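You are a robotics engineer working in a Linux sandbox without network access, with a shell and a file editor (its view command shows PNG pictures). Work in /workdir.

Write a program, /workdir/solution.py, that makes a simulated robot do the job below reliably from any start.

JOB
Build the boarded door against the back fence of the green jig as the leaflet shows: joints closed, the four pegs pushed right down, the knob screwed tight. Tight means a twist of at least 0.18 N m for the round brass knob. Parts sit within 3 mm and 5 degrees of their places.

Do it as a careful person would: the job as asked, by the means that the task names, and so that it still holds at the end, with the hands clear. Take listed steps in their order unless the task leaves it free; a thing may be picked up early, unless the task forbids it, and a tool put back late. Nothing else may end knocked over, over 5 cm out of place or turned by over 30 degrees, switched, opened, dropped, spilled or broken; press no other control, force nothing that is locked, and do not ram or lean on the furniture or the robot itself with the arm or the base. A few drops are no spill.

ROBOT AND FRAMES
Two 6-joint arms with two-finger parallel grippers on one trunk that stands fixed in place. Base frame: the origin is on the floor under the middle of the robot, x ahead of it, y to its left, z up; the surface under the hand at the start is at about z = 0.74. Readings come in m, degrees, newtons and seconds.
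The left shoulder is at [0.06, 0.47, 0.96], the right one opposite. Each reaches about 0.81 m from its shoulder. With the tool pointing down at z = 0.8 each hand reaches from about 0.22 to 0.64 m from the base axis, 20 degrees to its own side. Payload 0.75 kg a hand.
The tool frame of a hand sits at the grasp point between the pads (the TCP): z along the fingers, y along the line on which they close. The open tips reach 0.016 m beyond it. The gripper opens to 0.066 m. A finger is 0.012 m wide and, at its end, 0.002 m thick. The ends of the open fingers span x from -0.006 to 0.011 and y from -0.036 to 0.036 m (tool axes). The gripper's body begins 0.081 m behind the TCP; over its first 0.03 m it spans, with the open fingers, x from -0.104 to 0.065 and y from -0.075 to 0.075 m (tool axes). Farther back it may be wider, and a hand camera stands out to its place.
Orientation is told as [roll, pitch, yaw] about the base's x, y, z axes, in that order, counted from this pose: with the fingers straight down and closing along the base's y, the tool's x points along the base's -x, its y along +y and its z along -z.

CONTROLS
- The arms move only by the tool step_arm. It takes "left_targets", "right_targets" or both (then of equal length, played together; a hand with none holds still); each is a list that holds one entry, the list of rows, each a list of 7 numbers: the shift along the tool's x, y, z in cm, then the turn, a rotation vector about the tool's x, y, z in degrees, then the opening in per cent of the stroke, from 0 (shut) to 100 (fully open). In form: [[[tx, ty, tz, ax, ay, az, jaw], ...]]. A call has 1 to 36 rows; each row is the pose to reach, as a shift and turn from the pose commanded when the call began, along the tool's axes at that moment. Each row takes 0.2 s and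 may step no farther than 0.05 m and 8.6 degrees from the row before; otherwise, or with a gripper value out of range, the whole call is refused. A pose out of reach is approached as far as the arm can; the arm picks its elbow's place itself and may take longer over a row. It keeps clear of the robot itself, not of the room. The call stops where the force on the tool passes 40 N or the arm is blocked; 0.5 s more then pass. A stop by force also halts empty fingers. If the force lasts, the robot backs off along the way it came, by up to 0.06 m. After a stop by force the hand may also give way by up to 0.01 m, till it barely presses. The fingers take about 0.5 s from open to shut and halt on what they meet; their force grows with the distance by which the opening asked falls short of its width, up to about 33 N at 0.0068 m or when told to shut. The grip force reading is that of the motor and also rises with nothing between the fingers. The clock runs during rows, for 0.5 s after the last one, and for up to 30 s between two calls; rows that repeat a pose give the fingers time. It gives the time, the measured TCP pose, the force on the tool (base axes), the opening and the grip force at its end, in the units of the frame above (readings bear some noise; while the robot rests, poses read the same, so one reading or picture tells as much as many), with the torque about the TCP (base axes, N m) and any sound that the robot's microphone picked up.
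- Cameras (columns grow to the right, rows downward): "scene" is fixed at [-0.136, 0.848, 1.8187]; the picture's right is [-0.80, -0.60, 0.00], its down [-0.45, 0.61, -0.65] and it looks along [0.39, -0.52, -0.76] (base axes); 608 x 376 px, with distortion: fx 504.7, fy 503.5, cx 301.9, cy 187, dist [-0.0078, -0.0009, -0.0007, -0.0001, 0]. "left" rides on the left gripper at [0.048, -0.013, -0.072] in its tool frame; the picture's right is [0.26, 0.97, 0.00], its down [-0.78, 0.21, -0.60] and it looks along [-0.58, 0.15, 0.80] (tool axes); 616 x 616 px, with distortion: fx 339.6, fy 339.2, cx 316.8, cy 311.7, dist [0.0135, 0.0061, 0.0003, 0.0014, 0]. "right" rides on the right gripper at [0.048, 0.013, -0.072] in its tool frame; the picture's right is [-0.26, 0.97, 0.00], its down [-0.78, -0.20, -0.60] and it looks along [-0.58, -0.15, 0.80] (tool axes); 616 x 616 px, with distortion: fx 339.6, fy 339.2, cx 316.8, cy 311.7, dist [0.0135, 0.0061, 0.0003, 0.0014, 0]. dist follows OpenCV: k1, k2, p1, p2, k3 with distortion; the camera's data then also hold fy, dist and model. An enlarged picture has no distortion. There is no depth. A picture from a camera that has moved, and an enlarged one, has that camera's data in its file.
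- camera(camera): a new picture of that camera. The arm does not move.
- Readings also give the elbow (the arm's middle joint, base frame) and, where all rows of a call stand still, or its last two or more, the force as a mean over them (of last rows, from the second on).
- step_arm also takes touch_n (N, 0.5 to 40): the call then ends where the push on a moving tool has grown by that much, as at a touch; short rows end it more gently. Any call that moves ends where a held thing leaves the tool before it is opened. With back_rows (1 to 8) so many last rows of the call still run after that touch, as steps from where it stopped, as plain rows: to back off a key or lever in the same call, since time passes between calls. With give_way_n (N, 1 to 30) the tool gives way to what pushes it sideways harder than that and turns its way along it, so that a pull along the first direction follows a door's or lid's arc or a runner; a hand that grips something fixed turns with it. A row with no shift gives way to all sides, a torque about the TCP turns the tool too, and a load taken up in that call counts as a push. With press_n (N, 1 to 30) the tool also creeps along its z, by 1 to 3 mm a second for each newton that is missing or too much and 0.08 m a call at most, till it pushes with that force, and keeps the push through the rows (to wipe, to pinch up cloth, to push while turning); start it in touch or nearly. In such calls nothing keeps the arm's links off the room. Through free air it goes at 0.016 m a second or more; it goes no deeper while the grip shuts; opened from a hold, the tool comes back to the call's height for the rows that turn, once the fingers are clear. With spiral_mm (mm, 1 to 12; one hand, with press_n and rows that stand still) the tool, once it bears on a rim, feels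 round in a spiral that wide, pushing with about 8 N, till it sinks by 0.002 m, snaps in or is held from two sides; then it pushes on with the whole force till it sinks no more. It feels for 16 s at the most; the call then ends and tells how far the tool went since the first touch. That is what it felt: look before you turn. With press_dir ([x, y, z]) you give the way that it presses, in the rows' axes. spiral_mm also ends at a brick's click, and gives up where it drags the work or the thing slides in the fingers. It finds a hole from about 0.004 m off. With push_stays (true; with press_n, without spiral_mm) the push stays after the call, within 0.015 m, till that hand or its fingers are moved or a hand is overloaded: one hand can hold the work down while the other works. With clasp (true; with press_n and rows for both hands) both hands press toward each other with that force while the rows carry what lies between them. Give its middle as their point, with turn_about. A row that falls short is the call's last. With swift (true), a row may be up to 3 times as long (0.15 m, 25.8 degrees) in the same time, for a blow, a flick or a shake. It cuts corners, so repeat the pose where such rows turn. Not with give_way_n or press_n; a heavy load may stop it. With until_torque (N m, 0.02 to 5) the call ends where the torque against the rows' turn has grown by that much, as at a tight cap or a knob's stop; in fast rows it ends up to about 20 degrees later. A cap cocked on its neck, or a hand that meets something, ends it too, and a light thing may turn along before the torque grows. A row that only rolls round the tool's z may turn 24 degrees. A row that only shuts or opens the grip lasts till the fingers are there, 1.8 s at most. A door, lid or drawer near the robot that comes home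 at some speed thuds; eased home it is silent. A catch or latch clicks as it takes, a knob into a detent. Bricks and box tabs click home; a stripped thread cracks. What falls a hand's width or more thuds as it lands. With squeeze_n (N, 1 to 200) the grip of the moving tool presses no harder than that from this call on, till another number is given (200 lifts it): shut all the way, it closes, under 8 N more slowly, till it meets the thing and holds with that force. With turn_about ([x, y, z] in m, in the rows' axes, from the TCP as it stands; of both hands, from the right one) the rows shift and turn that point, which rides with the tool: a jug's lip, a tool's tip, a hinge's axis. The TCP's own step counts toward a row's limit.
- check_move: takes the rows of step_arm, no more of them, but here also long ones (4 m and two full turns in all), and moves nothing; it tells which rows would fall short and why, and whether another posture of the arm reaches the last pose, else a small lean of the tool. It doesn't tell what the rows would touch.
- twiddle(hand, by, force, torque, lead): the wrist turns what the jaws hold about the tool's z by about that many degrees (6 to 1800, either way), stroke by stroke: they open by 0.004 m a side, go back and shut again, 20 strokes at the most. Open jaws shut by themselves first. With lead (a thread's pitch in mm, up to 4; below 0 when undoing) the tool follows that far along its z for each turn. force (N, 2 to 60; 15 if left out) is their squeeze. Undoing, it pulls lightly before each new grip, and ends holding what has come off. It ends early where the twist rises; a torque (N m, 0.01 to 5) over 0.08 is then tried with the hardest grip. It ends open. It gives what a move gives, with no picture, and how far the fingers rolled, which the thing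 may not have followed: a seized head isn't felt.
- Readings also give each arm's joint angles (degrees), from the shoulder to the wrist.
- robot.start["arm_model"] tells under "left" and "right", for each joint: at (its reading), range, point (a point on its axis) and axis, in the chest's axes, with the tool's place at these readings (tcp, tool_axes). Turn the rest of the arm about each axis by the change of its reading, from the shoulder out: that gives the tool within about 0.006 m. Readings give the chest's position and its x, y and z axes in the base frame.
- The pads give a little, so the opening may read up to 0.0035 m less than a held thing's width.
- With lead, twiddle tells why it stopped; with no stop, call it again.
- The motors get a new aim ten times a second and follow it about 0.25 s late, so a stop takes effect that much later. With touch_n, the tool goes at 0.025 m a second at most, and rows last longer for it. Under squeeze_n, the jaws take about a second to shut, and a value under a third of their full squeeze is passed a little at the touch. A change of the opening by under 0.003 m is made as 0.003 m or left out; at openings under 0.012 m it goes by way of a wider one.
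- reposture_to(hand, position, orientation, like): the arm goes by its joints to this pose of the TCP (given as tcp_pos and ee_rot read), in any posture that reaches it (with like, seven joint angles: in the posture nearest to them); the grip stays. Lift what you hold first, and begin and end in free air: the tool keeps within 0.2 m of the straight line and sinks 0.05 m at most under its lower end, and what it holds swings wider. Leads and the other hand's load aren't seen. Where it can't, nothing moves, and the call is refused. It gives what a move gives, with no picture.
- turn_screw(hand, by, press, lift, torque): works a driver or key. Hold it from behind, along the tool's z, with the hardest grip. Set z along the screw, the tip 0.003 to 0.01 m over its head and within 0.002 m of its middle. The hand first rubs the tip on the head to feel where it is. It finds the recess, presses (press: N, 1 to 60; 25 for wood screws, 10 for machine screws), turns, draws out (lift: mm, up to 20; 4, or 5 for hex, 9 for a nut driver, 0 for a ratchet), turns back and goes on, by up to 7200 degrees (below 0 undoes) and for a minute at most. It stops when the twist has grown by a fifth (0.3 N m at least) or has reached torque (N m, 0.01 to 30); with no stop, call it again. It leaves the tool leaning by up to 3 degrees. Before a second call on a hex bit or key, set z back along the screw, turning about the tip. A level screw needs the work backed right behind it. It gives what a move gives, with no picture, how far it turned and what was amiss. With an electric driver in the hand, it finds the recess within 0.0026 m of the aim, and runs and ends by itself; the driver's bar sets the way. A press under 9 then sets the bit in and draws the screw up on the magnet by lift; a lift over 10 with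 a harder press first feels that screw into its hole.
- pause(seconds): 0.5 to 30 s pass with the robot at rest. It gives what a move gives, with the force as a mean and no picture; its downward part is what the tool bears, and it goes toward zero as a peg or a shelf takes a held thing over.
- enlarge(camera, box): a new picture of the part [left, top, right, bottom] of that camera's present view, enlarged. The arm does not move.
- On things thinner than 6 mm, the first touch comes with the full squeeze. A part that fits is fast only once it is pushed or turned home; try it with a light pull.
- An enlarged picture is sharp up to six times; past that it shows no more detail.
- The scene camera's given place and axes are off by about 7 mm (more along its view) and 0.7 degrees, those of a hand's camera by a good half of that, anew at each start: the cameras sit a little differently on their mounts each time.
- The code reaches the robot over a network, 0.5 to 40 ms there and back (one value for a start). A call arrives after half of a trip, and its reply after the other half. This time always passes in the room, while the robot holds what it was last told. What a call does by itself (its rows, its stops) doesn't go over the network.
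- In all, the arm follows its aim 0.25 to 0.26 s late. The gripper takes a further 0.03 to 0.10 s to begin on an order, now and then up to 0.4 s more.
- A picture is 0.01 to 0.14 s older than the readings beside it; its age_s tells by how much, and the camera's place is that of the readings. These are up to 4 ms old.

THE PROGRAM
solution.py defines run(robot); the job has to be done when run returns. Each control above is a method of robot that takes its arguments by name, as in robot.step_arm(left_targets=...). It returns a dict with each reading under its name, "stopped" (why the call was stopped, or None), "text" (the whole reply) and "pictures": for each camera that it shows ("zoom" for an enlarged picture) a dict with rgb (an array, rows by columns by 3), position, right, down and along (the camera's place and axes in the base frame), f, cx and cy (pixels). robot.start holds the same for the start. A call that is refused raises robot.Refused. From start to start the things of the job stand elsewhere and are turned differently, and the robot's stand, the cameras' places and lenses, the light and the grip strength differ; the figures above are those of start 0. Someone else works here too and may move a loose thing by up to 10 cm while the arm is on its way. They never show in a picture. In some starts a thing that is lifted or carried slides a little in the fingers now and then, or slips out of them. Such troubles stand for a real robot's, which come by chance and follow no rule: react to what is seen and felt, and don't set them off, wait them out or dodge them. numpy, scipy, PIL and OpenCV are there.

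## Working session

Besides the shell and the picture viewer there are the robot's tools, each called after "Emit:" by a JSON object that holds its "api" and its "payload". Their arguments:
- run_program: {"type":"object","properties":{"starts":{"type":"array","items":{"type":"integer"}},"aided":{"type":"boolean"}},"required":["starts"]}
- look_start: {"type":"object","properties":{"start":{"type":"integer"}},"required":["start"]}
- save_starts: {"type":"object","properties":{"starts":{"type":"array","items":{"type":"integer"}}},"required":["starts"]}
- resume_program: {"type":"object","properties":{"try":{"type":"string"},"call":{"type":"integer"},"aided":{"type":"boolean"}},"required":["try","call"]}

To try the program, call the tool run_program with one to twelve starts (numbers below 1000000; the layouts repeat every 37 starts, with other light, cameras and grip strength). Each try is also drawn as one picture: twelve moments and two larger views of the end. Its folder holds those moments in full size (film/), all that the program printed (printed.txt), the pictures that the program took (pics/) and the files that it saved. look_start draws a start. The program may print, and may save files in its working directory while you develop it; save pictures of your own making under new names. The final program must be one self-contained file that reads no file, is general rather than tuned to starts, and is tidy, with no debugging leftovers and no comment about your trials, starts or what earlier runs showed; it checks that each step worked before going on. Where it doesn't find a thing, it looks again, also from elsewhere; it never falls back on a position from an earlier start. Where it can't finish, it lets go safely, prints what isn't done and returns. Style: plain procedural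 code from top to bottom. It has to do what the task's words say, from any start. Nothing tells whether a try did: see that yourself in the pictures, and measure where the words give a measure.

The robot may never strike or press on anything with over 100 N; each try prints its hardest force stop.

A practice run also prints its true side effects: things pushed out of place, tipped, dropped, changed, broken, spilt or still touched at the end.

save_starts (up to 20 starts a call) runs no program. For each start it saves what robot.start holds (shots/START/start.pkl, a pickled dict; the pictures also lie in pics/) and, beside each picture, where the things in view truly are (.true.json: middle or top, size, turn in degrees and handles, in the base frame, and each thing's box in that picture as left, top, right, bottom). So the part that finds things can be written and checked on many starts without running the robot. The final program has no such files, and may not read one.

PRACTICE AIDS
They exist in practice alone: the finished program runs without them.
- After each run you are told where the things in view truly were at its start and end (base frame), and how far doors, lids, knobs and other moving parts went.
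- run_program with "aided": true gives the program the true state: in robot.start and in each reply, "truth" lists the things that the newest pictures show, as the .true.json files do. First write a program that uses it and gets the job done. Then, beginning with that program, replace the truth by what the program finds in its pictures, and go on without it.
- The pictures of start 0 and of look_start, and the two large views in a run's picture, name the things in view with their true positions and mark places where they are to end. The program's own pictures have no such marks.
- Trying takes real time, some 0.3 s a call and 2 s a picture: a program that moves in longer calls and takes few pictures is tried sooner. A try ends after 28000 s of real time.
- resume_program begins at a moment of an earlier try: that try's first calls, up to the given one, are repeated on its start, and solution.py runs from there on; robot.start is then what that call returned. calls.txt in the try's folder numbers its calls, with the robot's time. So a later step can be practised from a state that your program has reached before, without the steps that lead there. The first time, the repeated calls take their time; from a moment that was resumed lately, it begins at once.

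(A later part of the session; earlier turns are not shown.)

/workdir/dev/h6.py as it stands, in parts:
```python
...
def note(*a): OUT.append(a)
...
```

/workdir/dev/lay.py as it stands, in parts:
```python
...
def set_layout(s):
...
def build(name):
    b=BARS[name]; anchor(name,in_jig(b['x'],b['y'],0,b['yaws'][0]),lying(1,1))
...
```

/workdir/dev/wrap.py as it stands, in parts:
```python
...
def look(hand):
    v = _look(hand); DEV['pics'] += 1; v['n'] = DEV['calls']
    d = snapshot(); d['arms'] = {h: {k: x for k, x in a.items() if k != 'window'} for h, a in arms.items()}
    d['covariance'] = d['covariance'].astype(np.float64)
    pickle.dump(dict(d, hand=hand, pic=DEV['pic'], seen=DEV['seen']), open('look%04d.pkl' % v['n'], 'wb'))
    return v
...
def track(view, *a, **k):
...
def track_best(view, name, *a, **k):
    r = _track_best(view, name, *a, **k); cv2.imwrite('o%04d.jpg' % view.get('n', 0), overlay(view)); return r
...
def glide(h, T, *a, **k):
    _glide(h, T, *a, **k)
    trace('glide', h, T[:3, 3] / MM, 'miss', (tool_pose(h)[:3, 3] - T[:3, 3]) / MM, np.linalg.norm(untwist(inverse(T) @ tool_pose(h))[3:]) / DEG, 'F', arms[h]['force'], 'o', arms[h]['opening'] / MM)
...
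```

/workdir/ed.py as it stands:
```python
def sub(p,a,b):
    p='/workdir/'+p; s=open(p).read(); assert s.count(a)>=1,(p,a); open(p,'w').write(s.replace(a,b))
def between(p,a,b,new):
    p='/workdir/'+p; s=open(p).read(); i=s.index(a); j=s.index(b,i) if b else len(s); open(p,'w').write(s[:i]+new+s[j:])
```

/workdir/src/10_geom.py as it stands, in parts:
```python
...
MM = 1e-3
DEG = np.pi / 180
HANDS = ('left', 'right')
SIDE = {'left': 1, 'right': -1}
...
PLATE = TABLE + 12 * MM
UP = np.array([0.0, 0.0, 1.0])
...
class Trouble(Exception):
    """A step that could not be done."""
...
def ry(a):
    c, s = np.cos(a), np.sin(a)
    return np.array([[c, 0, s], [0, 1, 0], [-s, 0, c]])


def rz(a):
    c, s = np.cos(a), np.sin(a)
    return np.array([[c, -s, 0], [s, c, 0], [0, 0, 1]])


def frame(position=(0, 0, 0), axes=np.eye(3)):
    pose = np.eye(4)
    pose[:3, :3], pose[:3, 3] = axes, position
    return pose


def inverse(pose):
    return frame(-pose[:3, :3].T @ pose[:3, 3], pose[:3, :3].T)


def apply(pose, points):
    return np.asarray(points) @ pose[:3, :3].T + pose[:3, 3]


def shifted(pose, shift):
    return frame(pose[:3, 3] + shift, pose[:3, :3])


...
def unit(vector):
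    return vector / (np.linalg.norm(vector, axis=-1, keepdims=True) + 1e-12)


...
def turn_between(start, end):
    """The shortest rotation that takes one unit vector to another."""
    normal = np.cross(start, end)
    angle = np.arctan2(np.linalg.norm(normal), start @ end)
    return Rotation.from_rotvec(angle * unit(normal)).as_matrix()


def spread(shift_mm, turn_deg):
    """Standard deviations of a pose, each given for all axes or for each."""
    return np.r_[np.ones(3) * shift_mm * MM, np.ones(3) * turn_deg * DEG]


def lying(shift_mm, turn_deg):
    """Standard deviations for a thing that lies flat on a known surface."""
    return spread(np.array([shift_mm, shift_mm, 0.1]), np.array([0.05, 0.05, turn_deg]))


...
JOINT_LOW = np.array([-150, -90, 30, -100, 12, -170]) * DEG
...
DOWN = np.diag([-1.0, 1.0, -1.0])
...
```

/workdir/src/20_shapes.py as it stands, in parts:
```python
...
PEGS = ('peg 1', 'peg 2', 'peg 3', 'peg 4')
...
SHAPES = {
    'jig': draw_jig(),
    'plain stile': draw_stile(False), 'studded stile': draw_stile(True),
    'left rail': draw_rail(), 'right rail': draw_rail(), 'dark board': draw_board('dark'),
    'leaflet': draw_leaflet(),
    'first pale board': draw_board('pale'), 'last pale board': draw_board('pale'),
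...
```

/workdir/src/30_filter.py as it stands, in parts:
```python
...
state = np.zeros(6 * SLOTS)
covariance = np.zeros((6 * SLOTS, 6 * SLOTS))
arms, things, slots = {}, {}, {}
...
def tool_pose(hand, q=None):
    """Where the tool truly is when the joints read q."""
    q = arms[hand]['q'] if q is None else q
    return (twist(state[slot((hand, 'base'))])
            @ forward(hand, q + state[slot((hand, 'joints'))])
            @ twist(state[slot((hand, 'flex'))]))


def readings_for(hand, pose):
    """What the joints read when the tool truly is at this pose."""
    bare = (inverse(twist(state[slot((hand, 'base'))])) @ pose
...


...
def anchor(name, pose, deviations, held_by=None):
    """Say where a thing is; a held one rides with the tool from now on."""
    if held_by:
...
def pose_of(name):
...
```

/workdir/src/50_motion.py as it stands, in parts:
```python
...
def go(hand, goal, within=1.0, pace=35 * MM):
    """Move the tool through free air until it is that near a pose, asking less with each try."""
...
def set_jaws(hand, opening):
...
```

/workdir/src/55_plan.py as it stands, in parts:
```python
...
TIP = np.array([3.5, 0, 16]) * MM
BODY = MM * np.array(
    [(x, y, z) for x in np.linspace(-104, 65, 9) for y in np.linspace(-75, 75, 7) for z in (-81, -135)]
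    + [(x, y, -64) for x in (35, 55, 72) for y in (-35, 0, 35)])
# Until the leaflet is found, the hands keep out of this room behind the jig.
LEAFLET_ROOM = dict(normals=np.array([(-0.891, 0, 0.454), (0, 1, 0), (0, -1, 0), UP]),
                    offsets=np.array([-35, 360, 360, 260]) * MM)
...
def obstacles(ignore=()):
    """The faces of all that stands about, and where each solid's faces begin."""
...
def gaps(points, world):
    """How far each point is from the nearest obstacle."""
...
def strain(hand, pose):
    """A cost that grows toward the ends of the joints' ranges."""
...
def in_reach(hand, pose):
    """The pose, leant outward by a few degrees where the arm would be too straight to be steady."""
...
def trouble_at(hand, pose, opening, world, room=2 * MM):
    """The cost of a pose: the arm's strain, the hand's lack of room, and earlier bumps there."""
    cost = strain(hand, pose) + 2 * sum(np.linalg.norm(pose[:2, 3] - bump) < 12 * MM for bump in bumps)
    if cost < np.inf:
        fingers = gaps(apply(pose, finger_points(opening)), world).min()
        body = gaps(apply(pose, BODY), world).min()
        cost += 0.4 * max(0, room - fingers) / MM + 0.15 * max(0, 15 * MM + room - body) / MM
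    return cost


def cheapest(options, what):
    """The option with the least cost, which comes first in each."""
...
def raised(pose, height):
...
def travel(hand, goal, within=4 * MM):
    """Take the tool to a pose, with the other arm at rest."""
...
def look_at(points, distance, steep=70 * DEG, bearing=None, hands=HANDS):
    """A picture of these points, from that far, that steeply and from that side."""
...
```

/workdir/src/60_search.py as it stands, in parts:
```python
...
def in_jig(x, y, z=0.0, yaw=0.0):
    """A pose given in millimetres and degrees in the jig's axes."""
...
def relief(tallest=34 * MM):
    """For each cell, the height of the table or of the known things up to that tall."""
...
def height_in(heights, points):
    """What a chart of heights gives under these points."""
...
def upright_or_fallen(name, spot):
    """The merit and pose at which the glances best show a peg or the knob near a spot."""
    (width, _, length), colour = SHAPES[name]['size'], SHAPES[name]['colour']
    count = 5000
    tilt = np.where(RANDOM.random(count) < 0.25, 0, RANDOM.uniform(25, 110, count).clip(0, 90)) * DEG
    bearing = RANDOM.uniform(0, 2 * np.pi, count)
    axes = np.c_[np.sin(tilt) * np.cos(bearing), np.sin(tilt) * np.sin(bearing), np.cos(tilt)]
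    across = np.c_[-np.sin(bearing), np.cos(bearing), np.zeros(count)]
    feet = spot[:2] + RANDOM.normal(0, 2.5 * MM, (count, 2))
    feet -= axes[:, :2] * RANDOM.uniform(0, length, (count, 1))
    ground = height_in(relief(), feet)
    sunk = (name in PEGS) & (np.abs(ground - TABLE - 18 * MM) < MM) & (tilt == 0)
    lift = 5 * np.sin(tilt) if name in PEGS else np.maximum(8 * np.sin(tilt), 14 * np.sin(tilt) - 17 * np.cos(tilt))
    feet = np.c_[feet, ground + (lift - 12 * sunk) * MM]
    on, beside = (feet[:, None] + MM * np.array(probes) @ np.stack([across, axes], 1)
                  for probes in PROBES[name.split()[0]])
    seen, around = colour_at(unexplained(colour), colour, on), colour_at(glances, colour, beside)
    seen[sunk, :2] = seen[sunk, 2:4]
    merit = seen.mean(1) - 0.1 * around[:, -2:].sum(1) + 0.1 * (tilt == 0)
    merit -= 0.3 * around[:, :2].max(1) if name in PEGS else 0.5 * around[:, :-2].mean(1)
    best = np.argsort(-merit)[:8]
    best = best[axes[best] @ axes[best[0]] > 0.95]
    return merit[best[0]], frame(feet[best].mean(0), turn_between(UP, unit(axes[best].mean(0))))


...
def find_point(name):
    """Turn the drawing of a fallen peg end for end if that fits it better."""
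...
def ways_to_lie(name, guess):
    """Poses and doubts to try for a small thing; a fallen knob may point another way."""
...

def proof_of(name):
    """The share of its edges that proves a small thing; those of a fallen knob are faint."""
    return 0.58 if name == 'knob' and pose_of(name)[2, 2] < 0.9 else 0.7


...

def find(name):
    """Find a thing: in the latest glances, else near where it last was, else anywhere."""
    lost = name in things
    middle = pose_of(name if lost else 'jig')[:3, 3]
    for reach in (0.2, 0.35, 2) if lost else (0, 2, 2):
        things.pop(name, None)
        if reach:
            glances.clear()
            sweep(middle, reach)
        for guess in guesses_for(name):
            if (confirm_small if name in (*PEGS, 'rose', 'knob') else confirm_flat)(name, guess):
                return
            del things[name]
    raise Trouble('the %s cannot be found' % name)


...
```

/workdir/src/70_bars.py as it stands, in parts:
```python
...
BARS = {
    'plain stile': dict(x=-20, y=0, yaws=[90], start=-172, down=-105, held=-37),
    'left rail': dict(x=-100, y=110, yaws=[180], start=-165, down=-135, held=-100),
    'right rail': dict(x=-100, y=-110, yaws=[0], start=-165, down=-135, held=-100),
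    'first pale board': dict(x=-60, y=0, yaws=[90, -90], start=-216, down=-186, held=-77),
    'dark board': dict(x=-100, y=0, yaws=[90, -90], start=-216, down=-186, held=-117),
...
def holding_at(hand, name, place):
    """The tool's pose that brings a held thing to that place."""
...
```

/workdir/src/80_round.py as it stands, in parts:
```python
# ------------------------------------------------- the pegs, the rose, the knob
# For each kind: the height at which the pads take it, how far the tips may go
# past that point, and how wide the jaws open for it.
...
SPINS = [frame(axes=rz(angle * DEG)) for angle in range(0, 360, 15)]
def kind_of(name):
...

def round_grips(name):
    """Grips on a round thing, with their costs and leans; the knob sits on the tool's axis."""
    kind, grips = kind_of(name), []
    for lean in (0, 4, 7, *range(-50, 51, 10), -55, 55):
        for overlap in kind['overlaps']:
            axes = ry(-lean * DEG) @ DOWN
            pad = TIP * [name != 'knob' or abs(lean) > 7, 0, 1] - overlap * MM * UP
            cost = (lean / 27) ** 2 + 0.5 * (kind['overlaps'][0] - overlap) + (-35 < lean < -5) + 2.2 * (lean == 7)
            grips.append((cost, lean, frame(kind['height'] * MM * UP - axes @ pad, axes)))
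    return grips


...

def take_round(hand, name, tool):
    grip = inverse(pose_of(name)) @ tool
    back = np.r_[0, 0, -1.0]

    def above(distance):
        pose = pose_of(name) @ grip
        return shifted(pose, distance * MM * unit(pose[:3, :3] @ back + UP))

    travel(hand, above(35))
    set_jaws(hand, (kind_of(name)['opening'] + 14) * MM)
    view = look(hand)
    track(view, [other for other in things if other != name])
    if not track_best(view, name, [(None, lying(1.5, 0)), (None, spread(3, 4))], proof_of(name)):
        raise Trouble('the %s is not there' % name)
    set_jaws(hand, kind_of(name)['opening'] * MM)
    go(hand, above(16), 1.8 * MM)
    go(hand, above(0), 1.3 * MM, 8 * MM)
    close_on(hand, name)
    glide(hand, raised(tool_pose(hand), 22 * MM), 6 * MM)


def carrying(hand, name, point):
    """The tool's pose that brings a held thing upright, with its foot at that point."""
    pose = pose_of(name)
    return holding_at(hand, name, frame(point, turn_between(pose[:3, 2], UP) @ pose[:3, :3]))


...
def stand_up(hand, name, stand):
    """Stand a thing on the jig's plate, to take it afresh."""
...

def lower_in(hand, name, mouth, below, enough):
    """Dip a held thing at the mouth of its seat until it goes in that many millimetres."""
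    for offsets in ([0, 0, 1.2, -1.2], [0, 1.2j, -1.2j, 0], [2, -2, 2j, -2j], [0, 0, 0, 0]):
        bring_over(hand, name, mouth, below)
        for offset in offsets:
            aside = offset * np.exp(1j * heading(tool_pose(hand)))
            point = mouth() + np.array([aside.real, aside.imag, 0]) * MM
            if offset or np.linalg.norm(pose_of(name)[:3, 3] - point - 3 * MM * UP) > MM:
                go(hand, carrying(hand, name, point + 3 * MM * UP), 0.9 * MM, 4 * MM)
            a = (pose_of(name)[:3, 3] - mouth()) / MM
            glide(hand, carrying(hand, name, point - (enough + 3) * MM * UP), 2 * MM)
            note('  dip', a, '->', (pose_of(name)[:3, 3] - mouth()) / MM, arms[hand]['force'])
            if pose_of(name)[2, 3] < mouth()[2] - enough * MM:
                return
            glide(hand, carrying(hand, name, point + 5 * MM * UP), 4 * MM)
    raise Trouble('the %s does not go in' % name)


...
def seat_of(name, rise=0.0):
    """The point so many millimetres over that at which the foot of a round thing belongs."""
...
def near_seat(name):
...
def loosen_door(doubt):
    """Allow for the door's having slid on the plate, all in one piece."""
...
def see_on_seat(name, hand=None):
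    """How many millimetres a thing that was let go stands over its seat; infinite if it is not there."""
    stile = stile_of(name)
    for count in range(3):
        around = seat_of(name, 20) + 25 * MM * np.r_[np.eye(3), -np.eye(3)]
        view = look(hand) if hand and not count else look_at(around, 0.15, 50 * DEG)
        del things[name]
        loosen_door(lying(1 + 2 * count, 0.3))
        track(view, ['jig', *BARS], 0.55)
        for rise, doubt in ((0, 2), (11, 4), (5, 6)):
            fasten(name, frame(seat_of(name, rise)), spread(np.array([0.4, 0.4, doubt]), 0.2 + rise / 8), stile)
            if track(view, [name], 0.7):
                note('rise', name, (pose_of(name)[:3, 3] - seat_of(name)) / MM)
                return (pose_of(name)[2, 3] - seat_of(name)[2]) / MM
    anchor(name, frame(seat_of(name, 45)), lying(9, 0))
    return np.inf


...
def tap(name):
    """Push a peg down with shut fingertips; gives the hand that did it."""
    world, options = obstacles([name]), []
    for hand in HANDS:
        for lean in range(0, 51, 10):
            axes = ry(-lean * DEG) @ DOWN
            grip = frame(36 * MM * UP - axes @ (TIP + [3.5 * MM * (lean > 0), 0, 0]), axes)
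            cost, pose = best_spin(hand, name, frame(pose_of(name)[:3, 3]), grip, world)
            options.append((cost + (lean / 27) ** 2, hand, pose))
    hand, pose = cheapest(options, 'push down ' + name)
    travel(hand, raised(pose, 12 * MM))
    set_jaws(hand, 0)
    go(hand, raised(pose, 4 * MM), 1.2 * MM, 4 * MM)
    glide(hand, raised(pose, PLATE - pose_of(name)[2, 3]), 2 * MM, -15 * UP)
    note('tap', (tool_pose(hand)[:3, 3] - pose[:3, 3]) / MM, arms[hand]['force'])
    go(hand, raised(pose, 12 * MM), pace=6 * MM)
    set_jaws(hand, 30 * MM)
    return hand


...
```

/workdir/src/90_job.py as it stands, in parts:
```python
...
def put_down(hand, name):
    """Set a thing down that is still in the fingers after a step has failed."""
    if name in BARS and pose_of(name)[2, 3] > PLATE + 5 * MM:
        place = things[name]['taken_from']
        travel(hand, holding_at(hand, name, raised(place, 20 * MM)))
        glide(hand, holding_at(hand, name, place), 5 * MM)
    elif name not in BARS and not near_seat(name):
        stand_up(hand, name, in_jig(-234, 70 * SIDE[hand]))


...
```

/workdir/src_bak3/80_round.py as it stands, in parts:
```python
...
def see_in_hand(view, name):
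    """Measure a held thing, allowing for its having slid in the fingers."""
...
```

View /tmp/s.png

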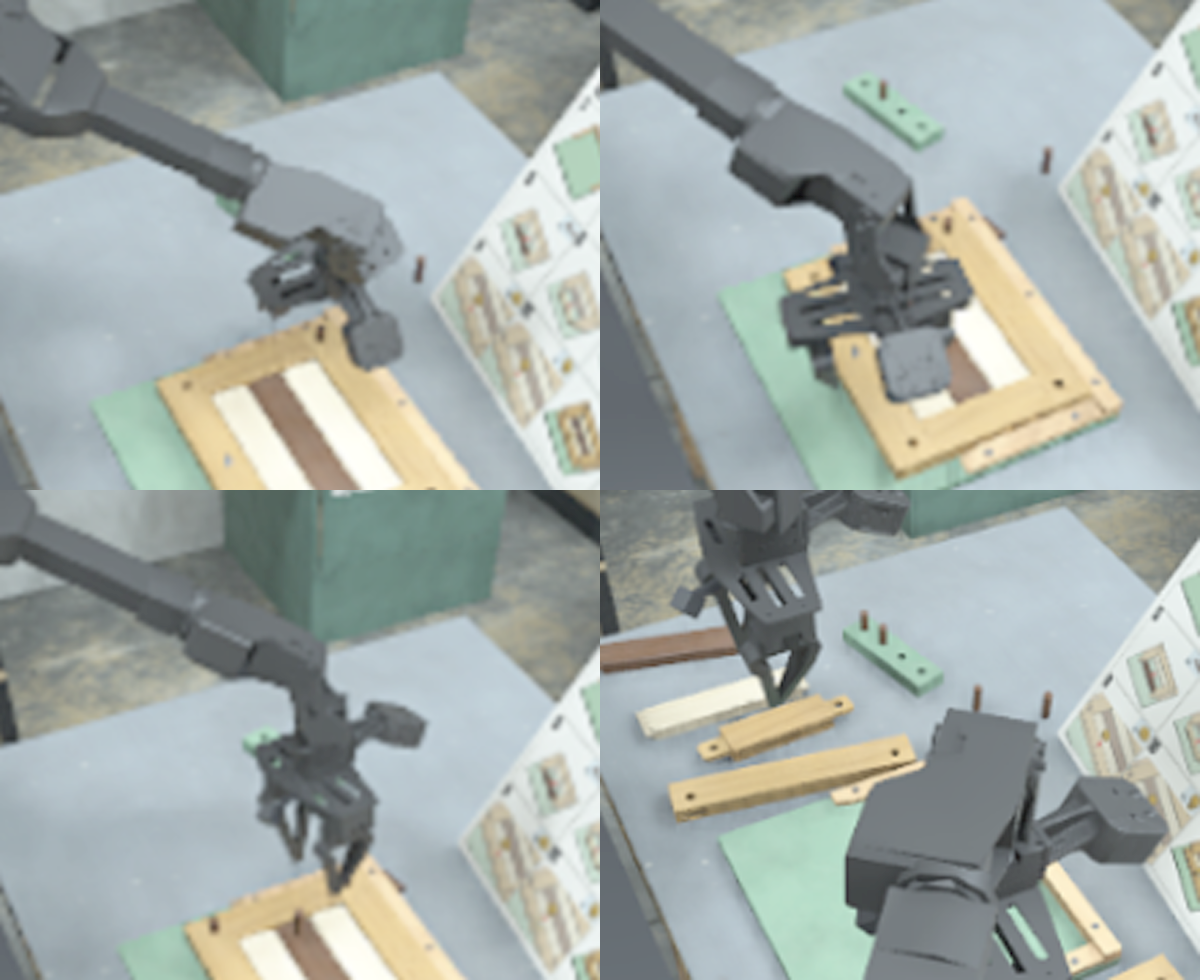

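```bash
cd /workdir/runs; awk '/===== peg 3/{f=1} f' 033_start4/trace.txt | grep -v "err " | cut -c1-150 | head -14; echo; awk '/===== peg 4/{f=1} f' 033_start4/trace.txt | grep -v "err " | cut -c1-150 | head -8; echo;  awk '/DROP peg 4/{f=1} f' 033_start3/trace.txt | grep -E "p4|#|glide left" | cut -c1-150 | head -42
```

```text
c772 t1500 ===== peg 3
c772 t1500 # plan peg 3 [(np.float64(0.1), 'left', 0)]
c775 t1510 glide left [524.9 345.9 815. ] miss [ 0.2  0.2 -1.6] 0.2 F [-1.4  0.2  2.1] o 30.5
c777 t1511   v777 pb:0.16 /1
c777 t1511   v777 p3:0.13 /2
c777 t1511   v777 p3:0.17 /1
c779 t1515 glide left [524.4 347.6 852.7] miss [0.2 0.2 0.2] 0.2 F [ 0.1 -0.3 -3. ] o 40.5
c783 t1523 glide right [ 299.2 -453.6 1039.1] miss [-0.6 -0.   0.8] 0.0 F [ 0.2 -0.7 -2.6] o 66.0
c789 t1533   v789 pb:0.09 /0
c791 t1536   v791 j:0.94 /0
c794 t1543   v794 j:0.91 /2
c796 t1548   v796 j:0.55 ps:0.85 lr:0.80 l:0.95 p3:0.05 p1:0.98 /11
c796 t1548   v796 j:0.51 ps:0.84 lr:0.87 l:0.95 p1:0.98 /6
c796 t1548   v796 ps:0.86 lr:0.87 l:0.95 p1:0.98 /7

c971 t1957 ===== peg 4
c971 t1957 # plan peg 4 [(np.float64(8.9), 'left', 50), (np.float64(10.1), 'left', -40), (np.float64(10.3), 'left', -40), (np.float64(7.7), 'left', -5
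c972 t1962 glide left [382.2 203.7 832.3] miss [-0.3  0.2  0. ] 0.1 F [ 5.5 -1.6 -4. ] o 29.7
c974 t1968 glide left [453.2 360.3 787.9] miss [ 0.1 -1.3  0.6] 0.6 F [-0.3  0.8  3.1] o 29.7
c976 t1969   v976 pb:0.70 /7
c976 t1969   v976 p4:0.21 /0
c976 t1969   v976 p4:0.34 /6
c978 t1973 glide left [452.5 357.8 826.8] miss [0.  0.3 0. ] 0.4 F [-0.5  0.8 -2.9] o 39.8

c854 t1676 glide left [445.9 197.9 867.4] miss [-0.7  0.2  0.2] 0.2 F [-0.2 -1.  -4.2] o 18.0
c875 t1723   v875 p4:0.52 /1
c879 t1734   v879 p4:0.47 /14
c881 t1739   v881 p4:0.44 /10
c883 t1744   v883 p4:0.42 /2
c885 t1750   v885 p4:0.38 /1
c887 t1757   v887 p4:0.39 /0
c889 t1763   v889 p4:0.70 /3
c902 t1798   v902 p4:0.46 /5
c904 t1802   v904 p4:0.46 /1
c908 t1813   v908 p4:0.45 /1
c910 t1817   v910 p4:0.42 /2
c912 t1822   v912 p4:0.36 /15
c918 t1837   v918 p4:0.33 /10
c921 t1845   v921 p4:0.64 /14
c923 t1849   v923 p4:0.59 /8
c926 t1857   v926 p4:0.58 /9
c928 t1861   v928 p4:0.39 /35
c967 t1964   v967 p4:0.44 /26
c972 t1980   v972 p4:0.32 /4
c974 t1986   v974 p4:0.46 /5
c976 t1992 glide left [455.9  18.2 909.8] miss [ 0.8  0.7 -0.8] 0.4 F [ 0.7  0.  -4.1] o 65.8
c988 t2022   v988 p4:0.26 /1
c990 t2026   v990 p4:0.35 /6
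c993 t2036   v993 p4:0.52 /22
c995 t2043   v995 p4:0.37 /7
c998 t2054   v998 p4:0.51 /3
c1003 t2070   v1003 p4:0.68 /11
c1005 t2075   v1005 p4:0.44 /6
c1008 t2084   v1008 p4:0.64 /4
c1039 t2165   v1039 p4:0.50 /3
c1042 t2176   v1042 p4:0.35 /3
c1047 t2193   v1047 p4:0.73 /2
c1049 t2198   v1049 p4:0.43 /2
c1049 t2198   v1049 p4:0.45 /6
c1054 t2214   v1054 p4:0.54 /13
c1056 t2219   v1056 p4:0.48 /1
c1084 t2297   v1084 p4:0.34 /2
c1086 t2303   v1086 p4:0.40 /2
c1090 t2315   v1090 p4:0.36 /4
c1092 t2320   v1092 p4:0.38 /6
c1094 t2325   v1094 p4:0.56 /1
```

```bash
cd /workdir/runs; awk '/DROP knob/{f=1} f' 033_start9/trace.txt | grep -E " k:|#|glide" | cut -c1-150 | head -60
```

```text
c936 t1897 glide right [ 455.9 -168.   858.1] miss [-0.1  0.7  0.1] 0.2 F [-0.1  0.7 -2.9] o 36.1
c940 t1905 glide left [ 290.7  461.5 1038.3] miss [-0.6 -0.3 -0. ] 0.1 F [-0.7  0.  -2.9] o 65.8
c956 t1939   v956 k:0.52 /11
c956 t1939   v956 k:0.53 /12
c956 t1939   v956 k:0.69 /16
c956 t1939   v956 k:0.62 /15
c958 t1946   v958 k:0.44 /2
c958 t1946   v958 k:0.55 /5
c958 t1946   v958 k:0.66 /16
c958 t1946   v958 k:0.28 /12
c958 t1946   v958 k:0.37 /4
c958 t1946   v958 k:0.60 /21
c960 t1952   v960 k:0.48 /3
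c960 t1952   v960 k:0.53 /1
c960 t1952   v960 k:0.68 /10
c960 t1952   v960 k:0.47 /2
c960 t1952   v960 k:0.22 /17
c960 t1952   v960 k:0.69 /20
c962 t1959   v962 k:0.43 /2
c962 t1959   v962 k:0.52 /5
c962 t1959   v962 k:0.52 /28
c962 t1959   v962 k:0.65 /2
c962 t1959   v962 k:0.65 /29
c962 t1959   v962 k:0.22 /9
c965 t1969   v965 k:0.37 /7
c965 t1969   v965 k:0.54 /9
c965 t1969   v965 k:0.43 /11
c965 t1969   v965 k:0.63 /13
c965 t1969   v965 k:0.36 /5
c965 t1969   v965 k:0.38 /38
c968 t1979   v968 k:0.32 /1
c968 t1979   v968 k:0.59 /15
c968 t1979   v968 k:0.76 /8
c968 t1979   v968 k:0.59 /1
c968 t1979   v968 k:0.56 /15
c970 t1986   v970 k:0.48 /5
c970 t1986   v970 k:0.70 /4
c972 t1993 glide right [405.6 -24.4 811.7] miss [-0.3  0.  -0.7] 0.2 F [-0.1  0.2  2.9] o 66.0
c974 t1996 glide right [405.6 -24.4 781.7] miss [0.2 1.1 7.5] 0.4 F [-3.6 -5.5 11.9] o 44.4
c975 t1997 glide right [405.6 -24.4 781.7] miss [0.7 1.9 7.7] 0.7 F [-0.4 -2.  13.4] o 44.7
c976 t1998 glide right [405.6 -24.4 781.7] miss [0.9 2.1 7.6] 0.5 F [ -8.2 -10.7  15.6] o 44.9
c977 t2000 glide right [405.6 -24.4 781.7] miss [0.9 2.2 7.6] 0.7 F [-4.  -4.9 17.7] o 44.9
c978 t2001 glide right [405.6 -24.4 781.7] miss [1.  2.2 7.6] 0.7 F [-4.6 -3.9 19.9] o 44.9
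c979 t2002 glide right [405.6 -24.4 781.7] miss [1.2 2.4 7.6] 0.8 F [-0.8 -0.5 23.1] o 45.1
c981 t2006 glide right [406.8 -22.  829.3] miss [-0.3 -0.6 -6.3] 0.5 F [ 1.8  0.9 -3.5] o 44.0
c985 t2014 glide left [ 290.3  461.5 1038.6] miss [-2.  -0.2 -0.4] 0.1 F [ 0.7  0.2 -3.1] o 65.8
c990 t2023   v990 k:0.29 /22
c990 t2023   v990 k:0.50 /51
c990 t2023   v990 k:0.60 /27
c992 t2030   v992 k:0.39 /3
c992 t2030   v992 k:0.64 /62
c992 t2030   v992 k:0.73 /19
c992 t2030 # rise knob [  0.1  -0.2 -20.9]
c994 t2035 glide right [406.6 -24.2 814.3] miss [-0.2  0.5 -2.1] 0.3 F [0.9 2.  2.5] o 66.0
c996 t2038 glide right [406.6 -24.2 784.3] miss [ 0.4 -1.   6.3] 0.2 F [-6.9 -7.8  8.6] o 43.8
c997 t2039 glide right [406.6 -24.2 784.3] miss [3.  2.6 6.3] 0.7 F [-3.6 -5.3  9.6] o 44.4
c998 t2041 glide right [406.6 -24.2 784.3] miss [3.1 2.8 6.4] 1.1 F [-2.3 -2.5 12.5] o 44.2
c999 t2042 glide right [406.6 -24.2 784.3] miss [2.9 2.5 6.4] 1.0 F [ 3.4  3.2 13.7] o 43.8
c1000 t2043 glide right [406.6 -24.2 784.3] miss [2.9 2.5 6.3] 0.9 F [ 3.3  2.7 13.4] o 43.6
c1001 t2045 glide right [406.6 -24.2 784.3] miss [2.9 2.5 6.4] 1.1 F [ 1.4 -0.4 14.5] o 43.6
```

```bash
cd /workdir; export OMP_NUM_THREADS=1; rm -rf src_bak6; cp -r src src_bak6; python3 - <<'E'
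from ed import *
sub('src/10_geom.py', '''def spread(shift_mm, turn_deg):''', '''def pointing(point, axis):
    """The pose with that z axis and a level y axis."""
    return frame(point, rz(np.arctan2(axis[1], axis[0])) @ ry(np.arccos(min(1, axis[2]))))


def spread(shift_mm, turn_deg):''')
sub('src/60_search.py', "frame(feet[best].mean(0), turn_between(UP, unit(axes[best].mean(0))))", "pointing(feet[best].mean(0), unit(axes[best].mean(0)))")
between('src/55_plan.py', "BODY = MM", "# Until the leaflet", """BODY = MM * np.array(
    [(x, y, z) for z, count in ((-81, 13), (-135, 6))
     for x in np.linspace(-104, 65, count + 1) for y in np.linspace(-75, 75, count)]
    + [(x, y, -62) for x in (32, 45, 58, 70) for y in range(-30, 31, 12)])
""")
sub('src/55_plan.py', "        cost += 0.4 * max(0, room - fingers) / MM + 0.15 * max(0, 15 * MM + room - body) / MM\n",
 "        cost += 0.4 * (max(0, room - fingers) + max(0, 7 * MM - body)) / MM\n        cost += 0.15 * max(0, 15 * MM + room - body) / MM\n")
between('src/80_round.py', "# For each kind:", "HOLES =", """# For each kind: the height at which the pads take it, how far the tips go past
# that point, how wide the jaws open for it, and its tilt and its foot's height
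# when it has fallen over.

ROUND = {
    'peg': dict(height=28, overlap=4, opening=26, fallen=(90, 5)),
    'rose': dict(height=2.5, overlap=3, opening=50, fallen=(0, 0)),
    'knob': dict(height=21, overlap=9, opening=46, fallen=(70, 7.5)),
}
""")
between('src/80_round.py', "def round_grips(name):", "def take_round(", '''def fallen(pose):
    return pose[2, 2] < 0.8


def round_grips(name):
    """Grips on a round thing, with their costs and leans; the knob sits on the tool's axis."""
    kind, grips = kind_of(name), []
    steep = [45, 55, 65, 75, 90, 105, 120] if fallen(pose_of(name)) else []
    for lean in (0, 4, 7, *np.outer([10, 20, 30, 40, 50] + steep, [1, -1]).ravel()):
        axes = ry(-lean * DEG) @ DOWN
        pad = TIP * [name != 'knob' or abs(lean) > 7, 0, 1] - kind['overlap'] * MM * UP
        grips.append(((-35 < lean < -5) + 2.2 * (lean == 7), lean,
                      frame(kind['height'] * MM * UP - axes @ pad, axes)))
    return grips


def best_spin(hand, name, place, grip, world):
    """The cost and the pose of the best way round to hold a round thing at a place."""
    poses = [pointing(place[:3, 3], place[:3, 2]) @ spin @ grip for spin in SPINS]
    options = [(np.inf, None)]
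    for pose in sorted((pose for pose in poses if pose[2, 2] < -0.4), key=lambda pose: strain(hand, pose))[:12]:
        stretched = np.exp((JOINT_LOW[2] - readings_for(hand, pose)[2]) / (9 * DEG))
        cost = (np.arccos(min(1, -pose[2, 2])) / (38 * DEG)) ** 2 + (6 if name == 'knob' else 0.5) * stretched
        options.append((cost + trouble_at(hand, pose, kind_of(name)['opening'] * MM, world), pose))
    return min(options, key=lambda option: option[0])


def stops_for(name):
    """Places to take a thing afresh: standing on the plate, and if it has fallen, lying on the boards."""
    tilt, foot = kind_of(name)['fallen']
    beds = [in_jig(-140, y, 16 + foot, yaw) @ frame([-15 * MM, 0, 0], ry(tilt * DEG))
            for y in (-50, 50) for yaw in range(0, 360, 30) if fallen(pose_of(name))]
    return [in_jig(-234, y) for y in (-70, 0, 70)], beds


def plan_round(name, place, most_lean):
    """The hand and tool pose to take a thing with, and a stop if it cannot go straight to its place."""
    world, pose = obstacles([name]), pose_of(name)
    choices = [(hand, *grip) for hand in HANDS for grip in round_grips(name)]
    extra = np.array([cost for _, cost, _, _ in choices])

    def costs_at(where):
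        return np.array([best_spin(hand, name, where, grip, world)[0] for hand, _, _, grip in choices])

    take = costs_at(pose) + extra
    ways = [(costs_at(place) + [0 if abs(lean) <= most_lean else np.inf for _, _, lean, _ in choices], None)]
    for stops in stops_for(name):
        onward = np.min([costs for costs, _ in ways], 0)
        for stop in stops if (take + onward).min() > 3 else []:
            there = costs_at(stop)
            ways.append((there + (there + extra + onward).min() + 1, stop))
    options = [((take + costs).min(), (take + costs).argmin(), stop) for costs, stop in ways]
    note('plan', name, [('%.1f' % o[0], *map(str, choices[o[1]][0:3:2])) for o in options[:4] + sorted(options[4:], key=lambda o: o[0])[:1]])
    choice, stop = cheapest(options, 'move the ' + name)
    hand, _, _, grip = choices[choice]
    return hand, best_spin(hand, name, pose, grip, world)[1], stop


''')
between('src/80_round.py', "def carrying(", "def lower_in(", '''def carrying(hand, name, point, axis=UP):
    """The tool's pose that brings a held thing's foot to that point, and its axis that way."""
    pose = pose_of(name)
    return holding_at(hand, name, frame(point, turn_between(pose[:3, 2], axis) @ pose[:3, :3]))


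def bring_over(hand, name, target, below, axis=UP):
    """Hold a round thing just over the point that target() gives on the things below."""
    grip = inverse(pose_of(name)) @ tool_pose(hand)
    tool, = cheapest([best_spin(hand, name, pointing(target(), axis), grip, obstacles())], 'carry the ' + name)
    beyond = unit(-tool[:3, 0] * [1, 1, 0]) * (SHAPES[name]['size'][0] - 10 * MM)
    travel(hand, in_reach(hand, shifted(tool, beyond + 14 * MM * UP)))
    loosen_door(lying(1.5, 0.4))
    for height in (7, 3):
        view = look(hand)
        track(view, ['jig', *below], 0.5)
        see_in_hand(view, name)
        note('over', name, (pose_of(name)[:3, 3] - target()) / MM, np.arccos(pose_of(name)[2, 2]) / DEG)
        go(hand, carrying(hand, name, target() + height * MM * UP, axis), 1.5 * MM, 6 * MM)


def set_down(hand, name, place):
    """Stand or lay a round thing down, to take it afresh."""
    foot, axis = place[:3, 3], place[:3, 2]
    bring_over(hand, name, lambda: foot, list(BARS) if fallen(place) else [], axis)
    glide(hand, carrying(hand, name, foot - 0.7 * MM * UP, axis), 1.5 * MM)
    foot = np.r_[pose_of(name)[:2, 3], foot[2]]
    set_jaws(hand, kind_of(name)['opening'] * MM)
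    anchor(name, pointing(foot, axis), spread(1.5, 4) if fallen(place) else lying(1.5, 0))
    go(hand, raised(tool_pose(hand), 25 * MM), pace=10 * MM)


def fetch(name, place, most_lean=60):
    """Get a round thing into a hand that can bring it to its place."""
    for _ in range(4):
        hand, tool, stop = plan_round(name, place, most_lean)
        take_round(hand, name, tool)
        if stop is None:
            return hand
        set_down(hand, name, stop)
    raise Trouble('no good grip on the ' + name)


''')
sub('src/80_round.py', "options.append((cost + (lean / 27) ** 2, hand, pose))", "options.append((cost + (lean / 38) ** 2, hand, pose))")
sub('src/80_round.py', "            if track(view, [name], 0.7):\n                note('rise'", "            if track(view, [name], 0.7) and pose_of(name)[2, 3] > seat_of(name, -3)[2]:\n                note('rise'")
sub('src/90_job.py', """    if name in BARS and pose_of(name)[2, 3] > PLATE + 5 * MM:
        place = things[name]['taken_from']
""", """    place = things[name]['taken_from']
    if name in BARS and pose_of(name)[2, 3] > PLATE + 5 * MM:
""")
sub('src/90_job.py', "stand_up(hand, name, in_jig(-234, 70 * SIDE[hand]))", "set_down(hand, name, place if fallen(place) else in_jig(-234, 70 * SIDE[hand]))")
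between('src/60_search.py', "def proof_of(name):", "def find(name):", '''def track_small(view, name, options):
    """Track a peg, the rose or the knob; a fit that lies sunk in something is a false one."""
    before, size = (state.copy(), covariance.copy(), things[name]), SHAPES[name]['size']
    faint = name == 'knob' and pose_of(name)[2, 2] < 0.9
    if (track_best(view, name, options, 0.58 if faint else 0.7)
            and gaps(apply(pose_of(name), [0.75 * size * UP]), obstacles([name]))[0] > 0.3 * size.min()):
        return True
    state[:], covariance[:], things[name] = before
    return False


def confirm_small(name, guess):
    """Look at a guess from several sides: do two views in a row show the thing there?"""
    middle, hit = apply(guess, SHAPES[name]['size'] * UP / 2), False
    for count in range(5):
        view = look_at(middle + 20 * MM * np.r_[np.eye(3), -np.eye(3)], 0.15, 55 * DEG)
        track(view, [other for other in things if other != name])
        if hit and track_small(view, name, [(None, spread(0, 0)), (None, spread(1.5, 6))]):
            if name in PEGS and pose_of(name)[2, 2] < 0.95:
                find_point(name)
            return True
        things.pop(name, None)
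        merit, better = (1 - 0.3 * count, guess) if name == 'rose' else upright_or_fallen(name, middle)
        anchor(name, better, lying(3, 0))
        standing = ways_to_lie(name, guess) if name == 'knob' and guess[2, 2] > 0.99 else []
        hit = merit > 0.3 and track_small(view, name, standing + ways_to_lie(name, better))
        if count and not hit and merit < 0.3 + 0.25 * count:
            break
    return False


''')
sub('src/80_round.py', "track_best(view, name, [(None, lying(1.5, 0)), (None, spread(3, 4))], proof_of(name))", "track_small(view, name, [(None, lying(1.5, 0)), (None, spread(3, 4))])")
E
cat dev/lib.py | head -20; cat dev/lay.py | head -40; cat dev/h6.py
```

```text
import glob,pickle,sys,time,os
for _f in sorted(glob.glob('/workdir/src/*.py')): exec(compile(open(_f).read(),_f,'exec'))
np.set_printoptions(precision=2,suppress=True,linewidth=170)
def overlay(view,names=None,scale=1.5,mask=True):
    im=cv2.resize(view['rgb'].clip(0,255).astype(np.uint8),None,fx=scale,fy=scale,interpolation=cv2.INTER_CUBIC)
    for n in names or things:
        C=inverse(camera_of(view))@pose_of(n)
        _,px,_,_=visible_edges(view,SHAPES[n],C,scene_in(view,things))
        for u,v in (px+.5)*scale-.5: cv2.circle(im,(int(u*16),int(v*16)),10,(255,0,255),-1,cv2.LINE_AA,4)
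    if mask:
        cs,_=cv2.findContours(cv2.resize(view['clear'],None,fx=scale,fy=scale).astype(np.uint8),cv2.RETR_LIST,cv2.CHAIN_APPROX_NONE); cv2.drawContours(im,cs,-1,(0,255,255),1)
    return im[::-1,::-1]
def sheet(ims,cols,out,size=None):
    ims=[cv2.resize(np.ascontiguousarray(i),(size,size*i.shape[0]//i.shape[1]),interpolation=cv2.INTER_AREA) if size else i for i in ims]
    ims+= [np.zeros_like(ims[0])]*(-len(ims)%cols)
    cv2.imwrite(out,np.vstack([np.hstack(ims[i:i+cols]) for i in range(0,len(ims),cols)])[...,::-1])
def reset():
    state[:]=0; covariance[:]=0; arms.clear(); things.clear(); slots.clear()
def truth_poses(truth):
    out={}; pegs=list(PEGS)
exec(open('/workdir/dev/pp.py').read())
def note(*a): pass
LAY=pickle.load(open('/workdir/dev/layouts.pkl','rb'))
JIG={0:(595,75),7:(595,75),4:(545,75),6:(545,-75),8:(545,25),15:(595,25),10:(645,25),16:(645,25),11:(495,75),3:(545,125),5:(545,125)}
JIG.update({s:(595,-25) for s in (1,9,12,14,17,18)}); JIG.update({s:(545,-25) for s in (2,13,19)})
def set_layout(s):
    v=load('/workdir/runs/028_start2/look0013.pkl') if False else load(sorted(glob.glob('/workdir/runs/028_start2/look*.pkl'))[20])
    state[:]=0; things.clear(); jx,jy=JIG[s]; anchor('jig',frame([jx*MM,jy*MM,PLATE]),lying(1,1)); pegs=list(PEGS)
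    for h in HANDS: arms[h]['q']=joints(h,rest_pose(h)); arms[h]['opening']=STROKE
    for t in LAY[s]:
        c=np.array(t['centre']); y=t['yaw']*DEG; n=t['name']; p=np.r_[c[:2],t['foot_top_z'][0]]; L=c[1]>jy*MM
        m={'plain stile':(n,180),'studded stile':(n,0),'door rail':('left rail' if L else 'right rail',-90),'dark door board':('dark board',0),'pale door board':('first pale board' if L else 'last pale board',0),'peg block':(n,0),'knob block':(n,0),'brass knob rose':('rose',0),'round brass knob':('knob',0)}.get(n)
        if m: anchor(m[0],frame(p,rz(y+m[1]*DEG)),lying(1,1))
        elif n=='walnut peg': anchor(pegs.pop(0),frame(p),lying(1,0))
        elif n=='leaflet': R=rz(y+np.pi/2); anchor(n,frame(np.r_[c[:2],TABLE]-R@[.0965,0,0],R),lying(1,1))
def build(name):
    b=BARS[name]; anchor(name,in_jig(b['x'],b['y'],0,b['yaws'][0]),lying(1,1))
def plan_view(title='',extra=(),S=.62):
    W,H=int(1300*S),int(800*S); im=np.full((H,W,3),235,np.uint8)
    px=lambda p:np.c_[(650-p[:,1]*1e3)*S,(950-p[:,0]*1e3)*S]
    col=dict(green=(90,160,90),fence=(120,190,230),wood=(70,150,220),dark=(40,60,110),pale=(255,255,255),warm=(200,200,150))
    for c,k in known_solids():
        h=cv2.convexHull((16*px(k)).astype(np.int32)); cv2.fillConvexPoly(im,h,col[c],cv2.LINE_AA,4); cv2.polylines(im,[h],True,(0,0,0),1,cv2.LINE_AA,4)
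    for h in HANDS: cv2.circle(im,tuple(int(x) for x in px(SHOULDER[h][None])[0]),int(595*S),(0,0,255),1)
    for pts,c in extra:
        for u,v in px(pts): cv2.circle(im,(int(u),int(v)),1,c,-1)
    cv2.putText(im,title,(5,25),0,.8,(0,0,0),2); return im
def grid(ims,cols):
    ims=ims+[np.zeros_like(ims[0])]*(-len(ims)%cols); cv2.imwrite('/tmp/s.png',np.vstack([np.hstack(ims[i:i+cols]) for i in range(0,len(ims),cols)]))
exec(open('/workdir/dev/lay.py').read())
OUT=[]
def note(*a): OUT.append(a)
for s in map(int,sys.argv[1:]):
    set_layout(s); line=[]
    for n in BARS: build(n)
    for name in (*PEGS,'rose','knob'):
        if name not in things: continue
        place=frame(seat_of(name,7))
        for k in range(3):
            hand,tool,stand=plan_round(name,place,7 if name=='knob' else 60)
            o=min(OUT[-1][2]); grip=inverse(pose_of(name))@tool
            c,p=best_spin(hand,name,place if stand is None else stand,grip,obstacles([name]))
            line.append('%s:%s%d c%.1f q%.0f/%.0f%s'%(ab(name),hand[0],o[2],o[0],readings_for(hand,tool)[2]/DEG,readings_for(hand,p)[2]/DEG,'S' if stand is not None else ''))
            if stand is None: break
            anchor(name,stand,lying(1,0))
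        anchor(name,frame(seat_of(name)),lying(1,0))
    print(s,' '.join(line))
```

```bash
cd /workdir; export OMP_NUM_THREADS=1; sed -i 's/> 0.3 \* size.min()):/> 0.15 * size.min()):/' src/60_search.py; cat > dev/h7.py <<'E'
exec(open('/workdir/dev/lay.py').read())
OUT=[]
def note(*a): OUT.append(a)
def ab(n): return ''.join(w[0] for w in n.split())
def chain(name):
    place=frame(seat_of(name,7*(name=='knob'))); line=[]; t=time.time()
    try:
        for k in range(4):
            hand,tool,stop=plan_round(name,place,7 if name=='knob' else 60)
            o=min(OUT[-1][2],key=lambda o:float(o[0])); grip=inverse(pose_of(name))@tool
            c,p=best_spin(hand,name,place if stop is None else stop,grip,obstacles([name]))
            b=lambda T: gaps(apply(T,BODY),obstacles([name])).min()/MM
            line.append('%s%s c%s q%.0f/%.0f b%.0f/%.0f %s'%(hand[0],o[2],o[0],readings_for(hand,tool)[2]/DEG,readings_for(hand,p)[2]/DEG,b(tool),b(p),'' if stop is None else 'BED' if fallen(stop) else 'S'))
            if stop is None: break
            anchor(name,stop,lying(1,0))
    except Trouble as e: line.append(str(e))
    return ' | '.join(line)+' %.0fs'%(time.time()-t)
R=np.random.default_rng(int(sys.argv[1]))
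for s in map(int,sys.argv[2:]):
    set_layout(s)
    for n in BARS: build(n)
    for name in PEGS[:R.integers(4)]: anchor(name,frame(seat_of(name)),lying(1,0))
    for name in ([n for n in PEGS if n not in things or not near_seat(n)][0],)*2+('knob',):
        if name=='knob':
            for p in (*PEGS,'rose'): anchor(p,frame(seat_of(p)),lying(1,0))
        while True:
            things.pop(name,None); x,y,yaw=R.uniform([-230,-50,0],[90,330,360]); y*=-1 if name=='knob' else 1
            tilt,foot=kind_of(name)['fallen']; T=in_jig(x,y,0,yaw)@frame(axes=ry(tilt*DEG)); T[2,3]=height_in(relief(),T[None,:3,3])[0]+foot*MM
            if gaps(apply(T,np.outer([1,15,23 if name=='knob' else 35],UP)*MM),obstacles()).min()>4.9*MM and gaps(apply(T,[[0,0,.021]]),obstacles())[0]<(5.5 if name!='knob' else 16)*MM: break
        anchor(name,T,lying(1,0)); print(s,ab(name),'%.0f,%.0f,%.0f'%(x,y,yaw),chain(name),flush=True)
E
(python3 dev/h7.py 1 0 3 6 16 > /tmp/a.txt 2>&1 &  python3 dev/h7.py 2 11 9 5 10 > /tmp/b.txt 2>&1; wait); cat /tmp/a.txt /tmp/b.txt
```

```text
0 p2 -130,111,298 l90 c7.4 q79/75 b69/75 BED | l45 c5.4 q99/50 b23/17  9s
0 p2 -99,159,10 l90 c9.6 q83/75 b34/75 BED | l45 c5.4 q99/50 b23/17  9s
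0 k -187,-103,73 l40 c3.3 q66/109 b37/18 S | l4 c0.2 q97/73 b61/82  7s
3 p3 -146,235,101 l-50 c4.4 q128/107 b19/17  5s
3 p3 -75,323,346 l90 c6.3 q98/97 b61/75 BED | l-50 c4.4 q114/107 b23/17  10s
3 k -179,-319,186 r-40 c3.4 q126/84 b26/24 S | l0 c0.1 q85/91 b26/76  7s
6 p2 -30,245,221 l75 c8.1 q70/53 b33/60 BED | r-45 c4.4 q85/86 b26/30  10s
6 p2 64,-35,190 r-75 c9.1 q42/97 b25/55 BED | r50 c4.5 q110/87 b34/37  10s
6 k -83,26,231 r-40 c3.4 q92/121 b32/24 S | r0 c0.1 q106/79 b26/76  7s
16 p1 43,175,94 l75 c11.9 q58/63 b21/68 BED | l-45 c4.7 q84/71 b26/28  9s
16 p1 11,6,295 no way to move the peg 1 4s
16 k -11,-249,69 r-90 c13.8 q61/55 b40/41 BED | l-40 c7.8 q54/93 b32/24 S | l4 c3.5 q80/38 b57/82  12s
11 p4 -134,259,33 l90 c6.7 q121/62 b62/75 BED | r-50 c4.6 q93/95 b23/17  11s
11 p4 -38,227,68 l90 c6.6 q100/62 b50/75 BED | r-50 c4.6 q93/95 b23/17  11s
11 k -212,-54,237 l-75 c6.7 q80/95 b20/32 BED | l40 c3.5 q84/74 b18/15 S | l0 c0.1 q97/89 b24/58  15s
9 p2 -50,7,156 l-50 c6.9 q65/99 b15/17 S | r20 c0.9 q70/64 b55/55  5s
9 p2 80,210,141 l-65 c11.1 q58/67 b24/45 BED | r45 c4.8 q62/76 b21/39  10s
9 k -170,-81,184 r45 c3.8 q99/106 b53/27 S | r4 c0.6 q90/57 b57/82  7s
5 p3 -79,214,39 l-90 c6.3 q98/96 b49/75 BED | l-50 c4.4 q114/107 b23/17  10s
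5 p3 -197,27,318 l55 c5.6 q44/106 b20/23  5s
5 k -12,-273,232 r-45 c6.8 q92/86 b38/18 S | l0 c0.1 q85/91 b26/76  7s
10 p4 46,117,321 no way to move the peg 4 4s
10 p4 -34,265,179 l55 c5.9 q98/65 b20/16  5s
10 k -8,-79,188 r-30 c10.3 q53/76 b18/41 S | l4 c3.9 q60/38 b63/82  7s
```

```bash
cd /workdir/runs; awk '/DROP knob/{f=1} f' 033_start0/trace.txt | grep -E "#" | grep -v twist | cut -c1-150 | head -32; for s in 3 4 5 6 16; do grep "# knob" 033_start$s/trace.txt | tail -2 | cut -c1-150; done;  awk '/DROP knob/{f=1} f' 033_start4/trace.txt | grep -E "#|STOP|glide left" | cut -c1-150 | grep -B7 STOP
```

```text
c776 t1525 # plan knob [(np.float64(inf), 'left', 0), (np.float64(3.4), 'left', 30), (np.float64(3.1), 'left', 30), (np.float64(3.1), 'left', 30)]
c793 t1563 # over knob [13.3  7.9 12.1] 0.7
c795 t1566 # over knob [-0.6  0.1  6.9] 0.1
c799 t1571 # plan knob [(np.float64(0.2), 'left', 4)]
c815 t1602 # over knob [ 12.7 -12.   12.7] 0.3
c818 t1606 # over knob [-1.4  0.8  5.8] 0.1
c820 t1610 #   dip [ 0.9 -0.   3.1] -> [ 0.3  0.7 -4.2] [ 1.4 -0.3  7.4]
c834 t1628 # knob 4.9 160 3.8 [] [-180.4   -0.     0.5]
c846 t1644 # knob 4.2 160 3.9 [] [-179.5   -0.1    0.4]
c862 t1664 # knob 3.3 160 4.2 [] [-181.6    0.2    0.4]
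c874 t1680 # knob 2.4 160 4.2 [] [-183.     0.8    0.4]
c902 t1705 # knob 1.5 160 3.8 [] [-182.4    1.5    0.4]
c930 t1730 # knob 0.7 160 4.1 [] [-183.2    1.5    0.5]
c952 t1751 # knob -0.3 33.9 4.1 [25.9 17.9 28.9 35.9] [-183.7    2.     0.4]
c955 t1754 # rise knob [ 0.2 -0.4 -1.2]
c955 t1754 # done knob ps+-21 ss+-182 dr+-100 dr--105
c961 t1767 # push left 0.0 [-2.5 -1.9 -0.4] [-7.3  4.8  2.6]
c962 t1769 # squeeze left [-0.5 -1.1  0.1] [-10.8  -3.7  -3.3]
c970 t1782 # push left 0.0 [-0.6  1.  -1. ] [-6.9  6.9  1.6]
c971 t1783 # squeeze left [-0.1  1.1 -0.8] [-17.    7.5   2.8]
c1548 t3234 # knob 1.3 160 6.4 [] [-182.4    2.3    0.2]
c1570 t3254 # knob 0.7 46.3 6.5 [19.5 27.4 31.5] [-183.8    2.3    0.3]
c1658 t3406 # knob 1.3 160 5.8 [] [-186.5    2.2    0.4]
c1680 t3427 # knob 0.4 29.4 5.8 [28.2 31.3 41.2] [-186.9    2.     0.4]
c1002 t1881 # knob 1.0 160 4.1 [] [-182.     1.7    0.1]
c1025 t1903 # knob 0.3 18.9 3.3 [16.6 20.6 26.6 28.6] [-182.3    1.6    0.1]
c1253 t2499 # knob 1.8 160 5.4 [] [-193.8    1.8    0.4]
c1273 t2518 # knob 0.8 30.0 4.8 [27.3 27.3 30.1] [-193.9    1.9    0.3]
c1001 t1880 # knob 0.9 160 6.7 [] [-180.2   -1.     0.4]
c1024 t1902 # knob 0.2 34.5 6.4 [13.4 25.1 27.2 24.7] [-180.    -1.1    0.4]
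c1493 t3172 glide left [324.5  13.7 814.6] miss [-0.9 -0.2 -1. ] 0.1 F [-0.5  1.3  1.7] o 65.8
c1497 t3178 glide left [326.1  13.4 796.1] miss [ 1.  -1.9  0.5] 0.5 F [-1.6  2.2  2. ] o 45.7
c1498 t3178 glide left [326.1  13.4 796.1] miss [-0.2  1.5 -0.2] 0.3 F [ 4.3 -8.1 -2.4] o 45.7
c1499 t3180 glide left [326.6  13.1 780.1] miss [ 0.3 -0.6  3.4] 0.2 F [-4.3  6.1  5.7] o 45.7
c1500 t3181 glide left [326.6  13.1 780.1] miss [-0.7 -1.3  2. ] 0.4 F [-1.6  0.7  4.4] o 45.7
c1501 t3182 glide left [326.6  13.1 780.1] miss [-1.  -1.1 -0. ] 0.2 F [-1.1 -1.6  5.9] o 46.0
c1504 t3186 glide left [326.8  12.  801.8] miss [-0.5  1.6 -3. ] 0.3 F [ 1.4 -1.2 -4.5] o 26.5
c1505 t3188 STOP stopped in row 5 (left hand): the held thing left the tool; the commanded pose is now the measured one
```

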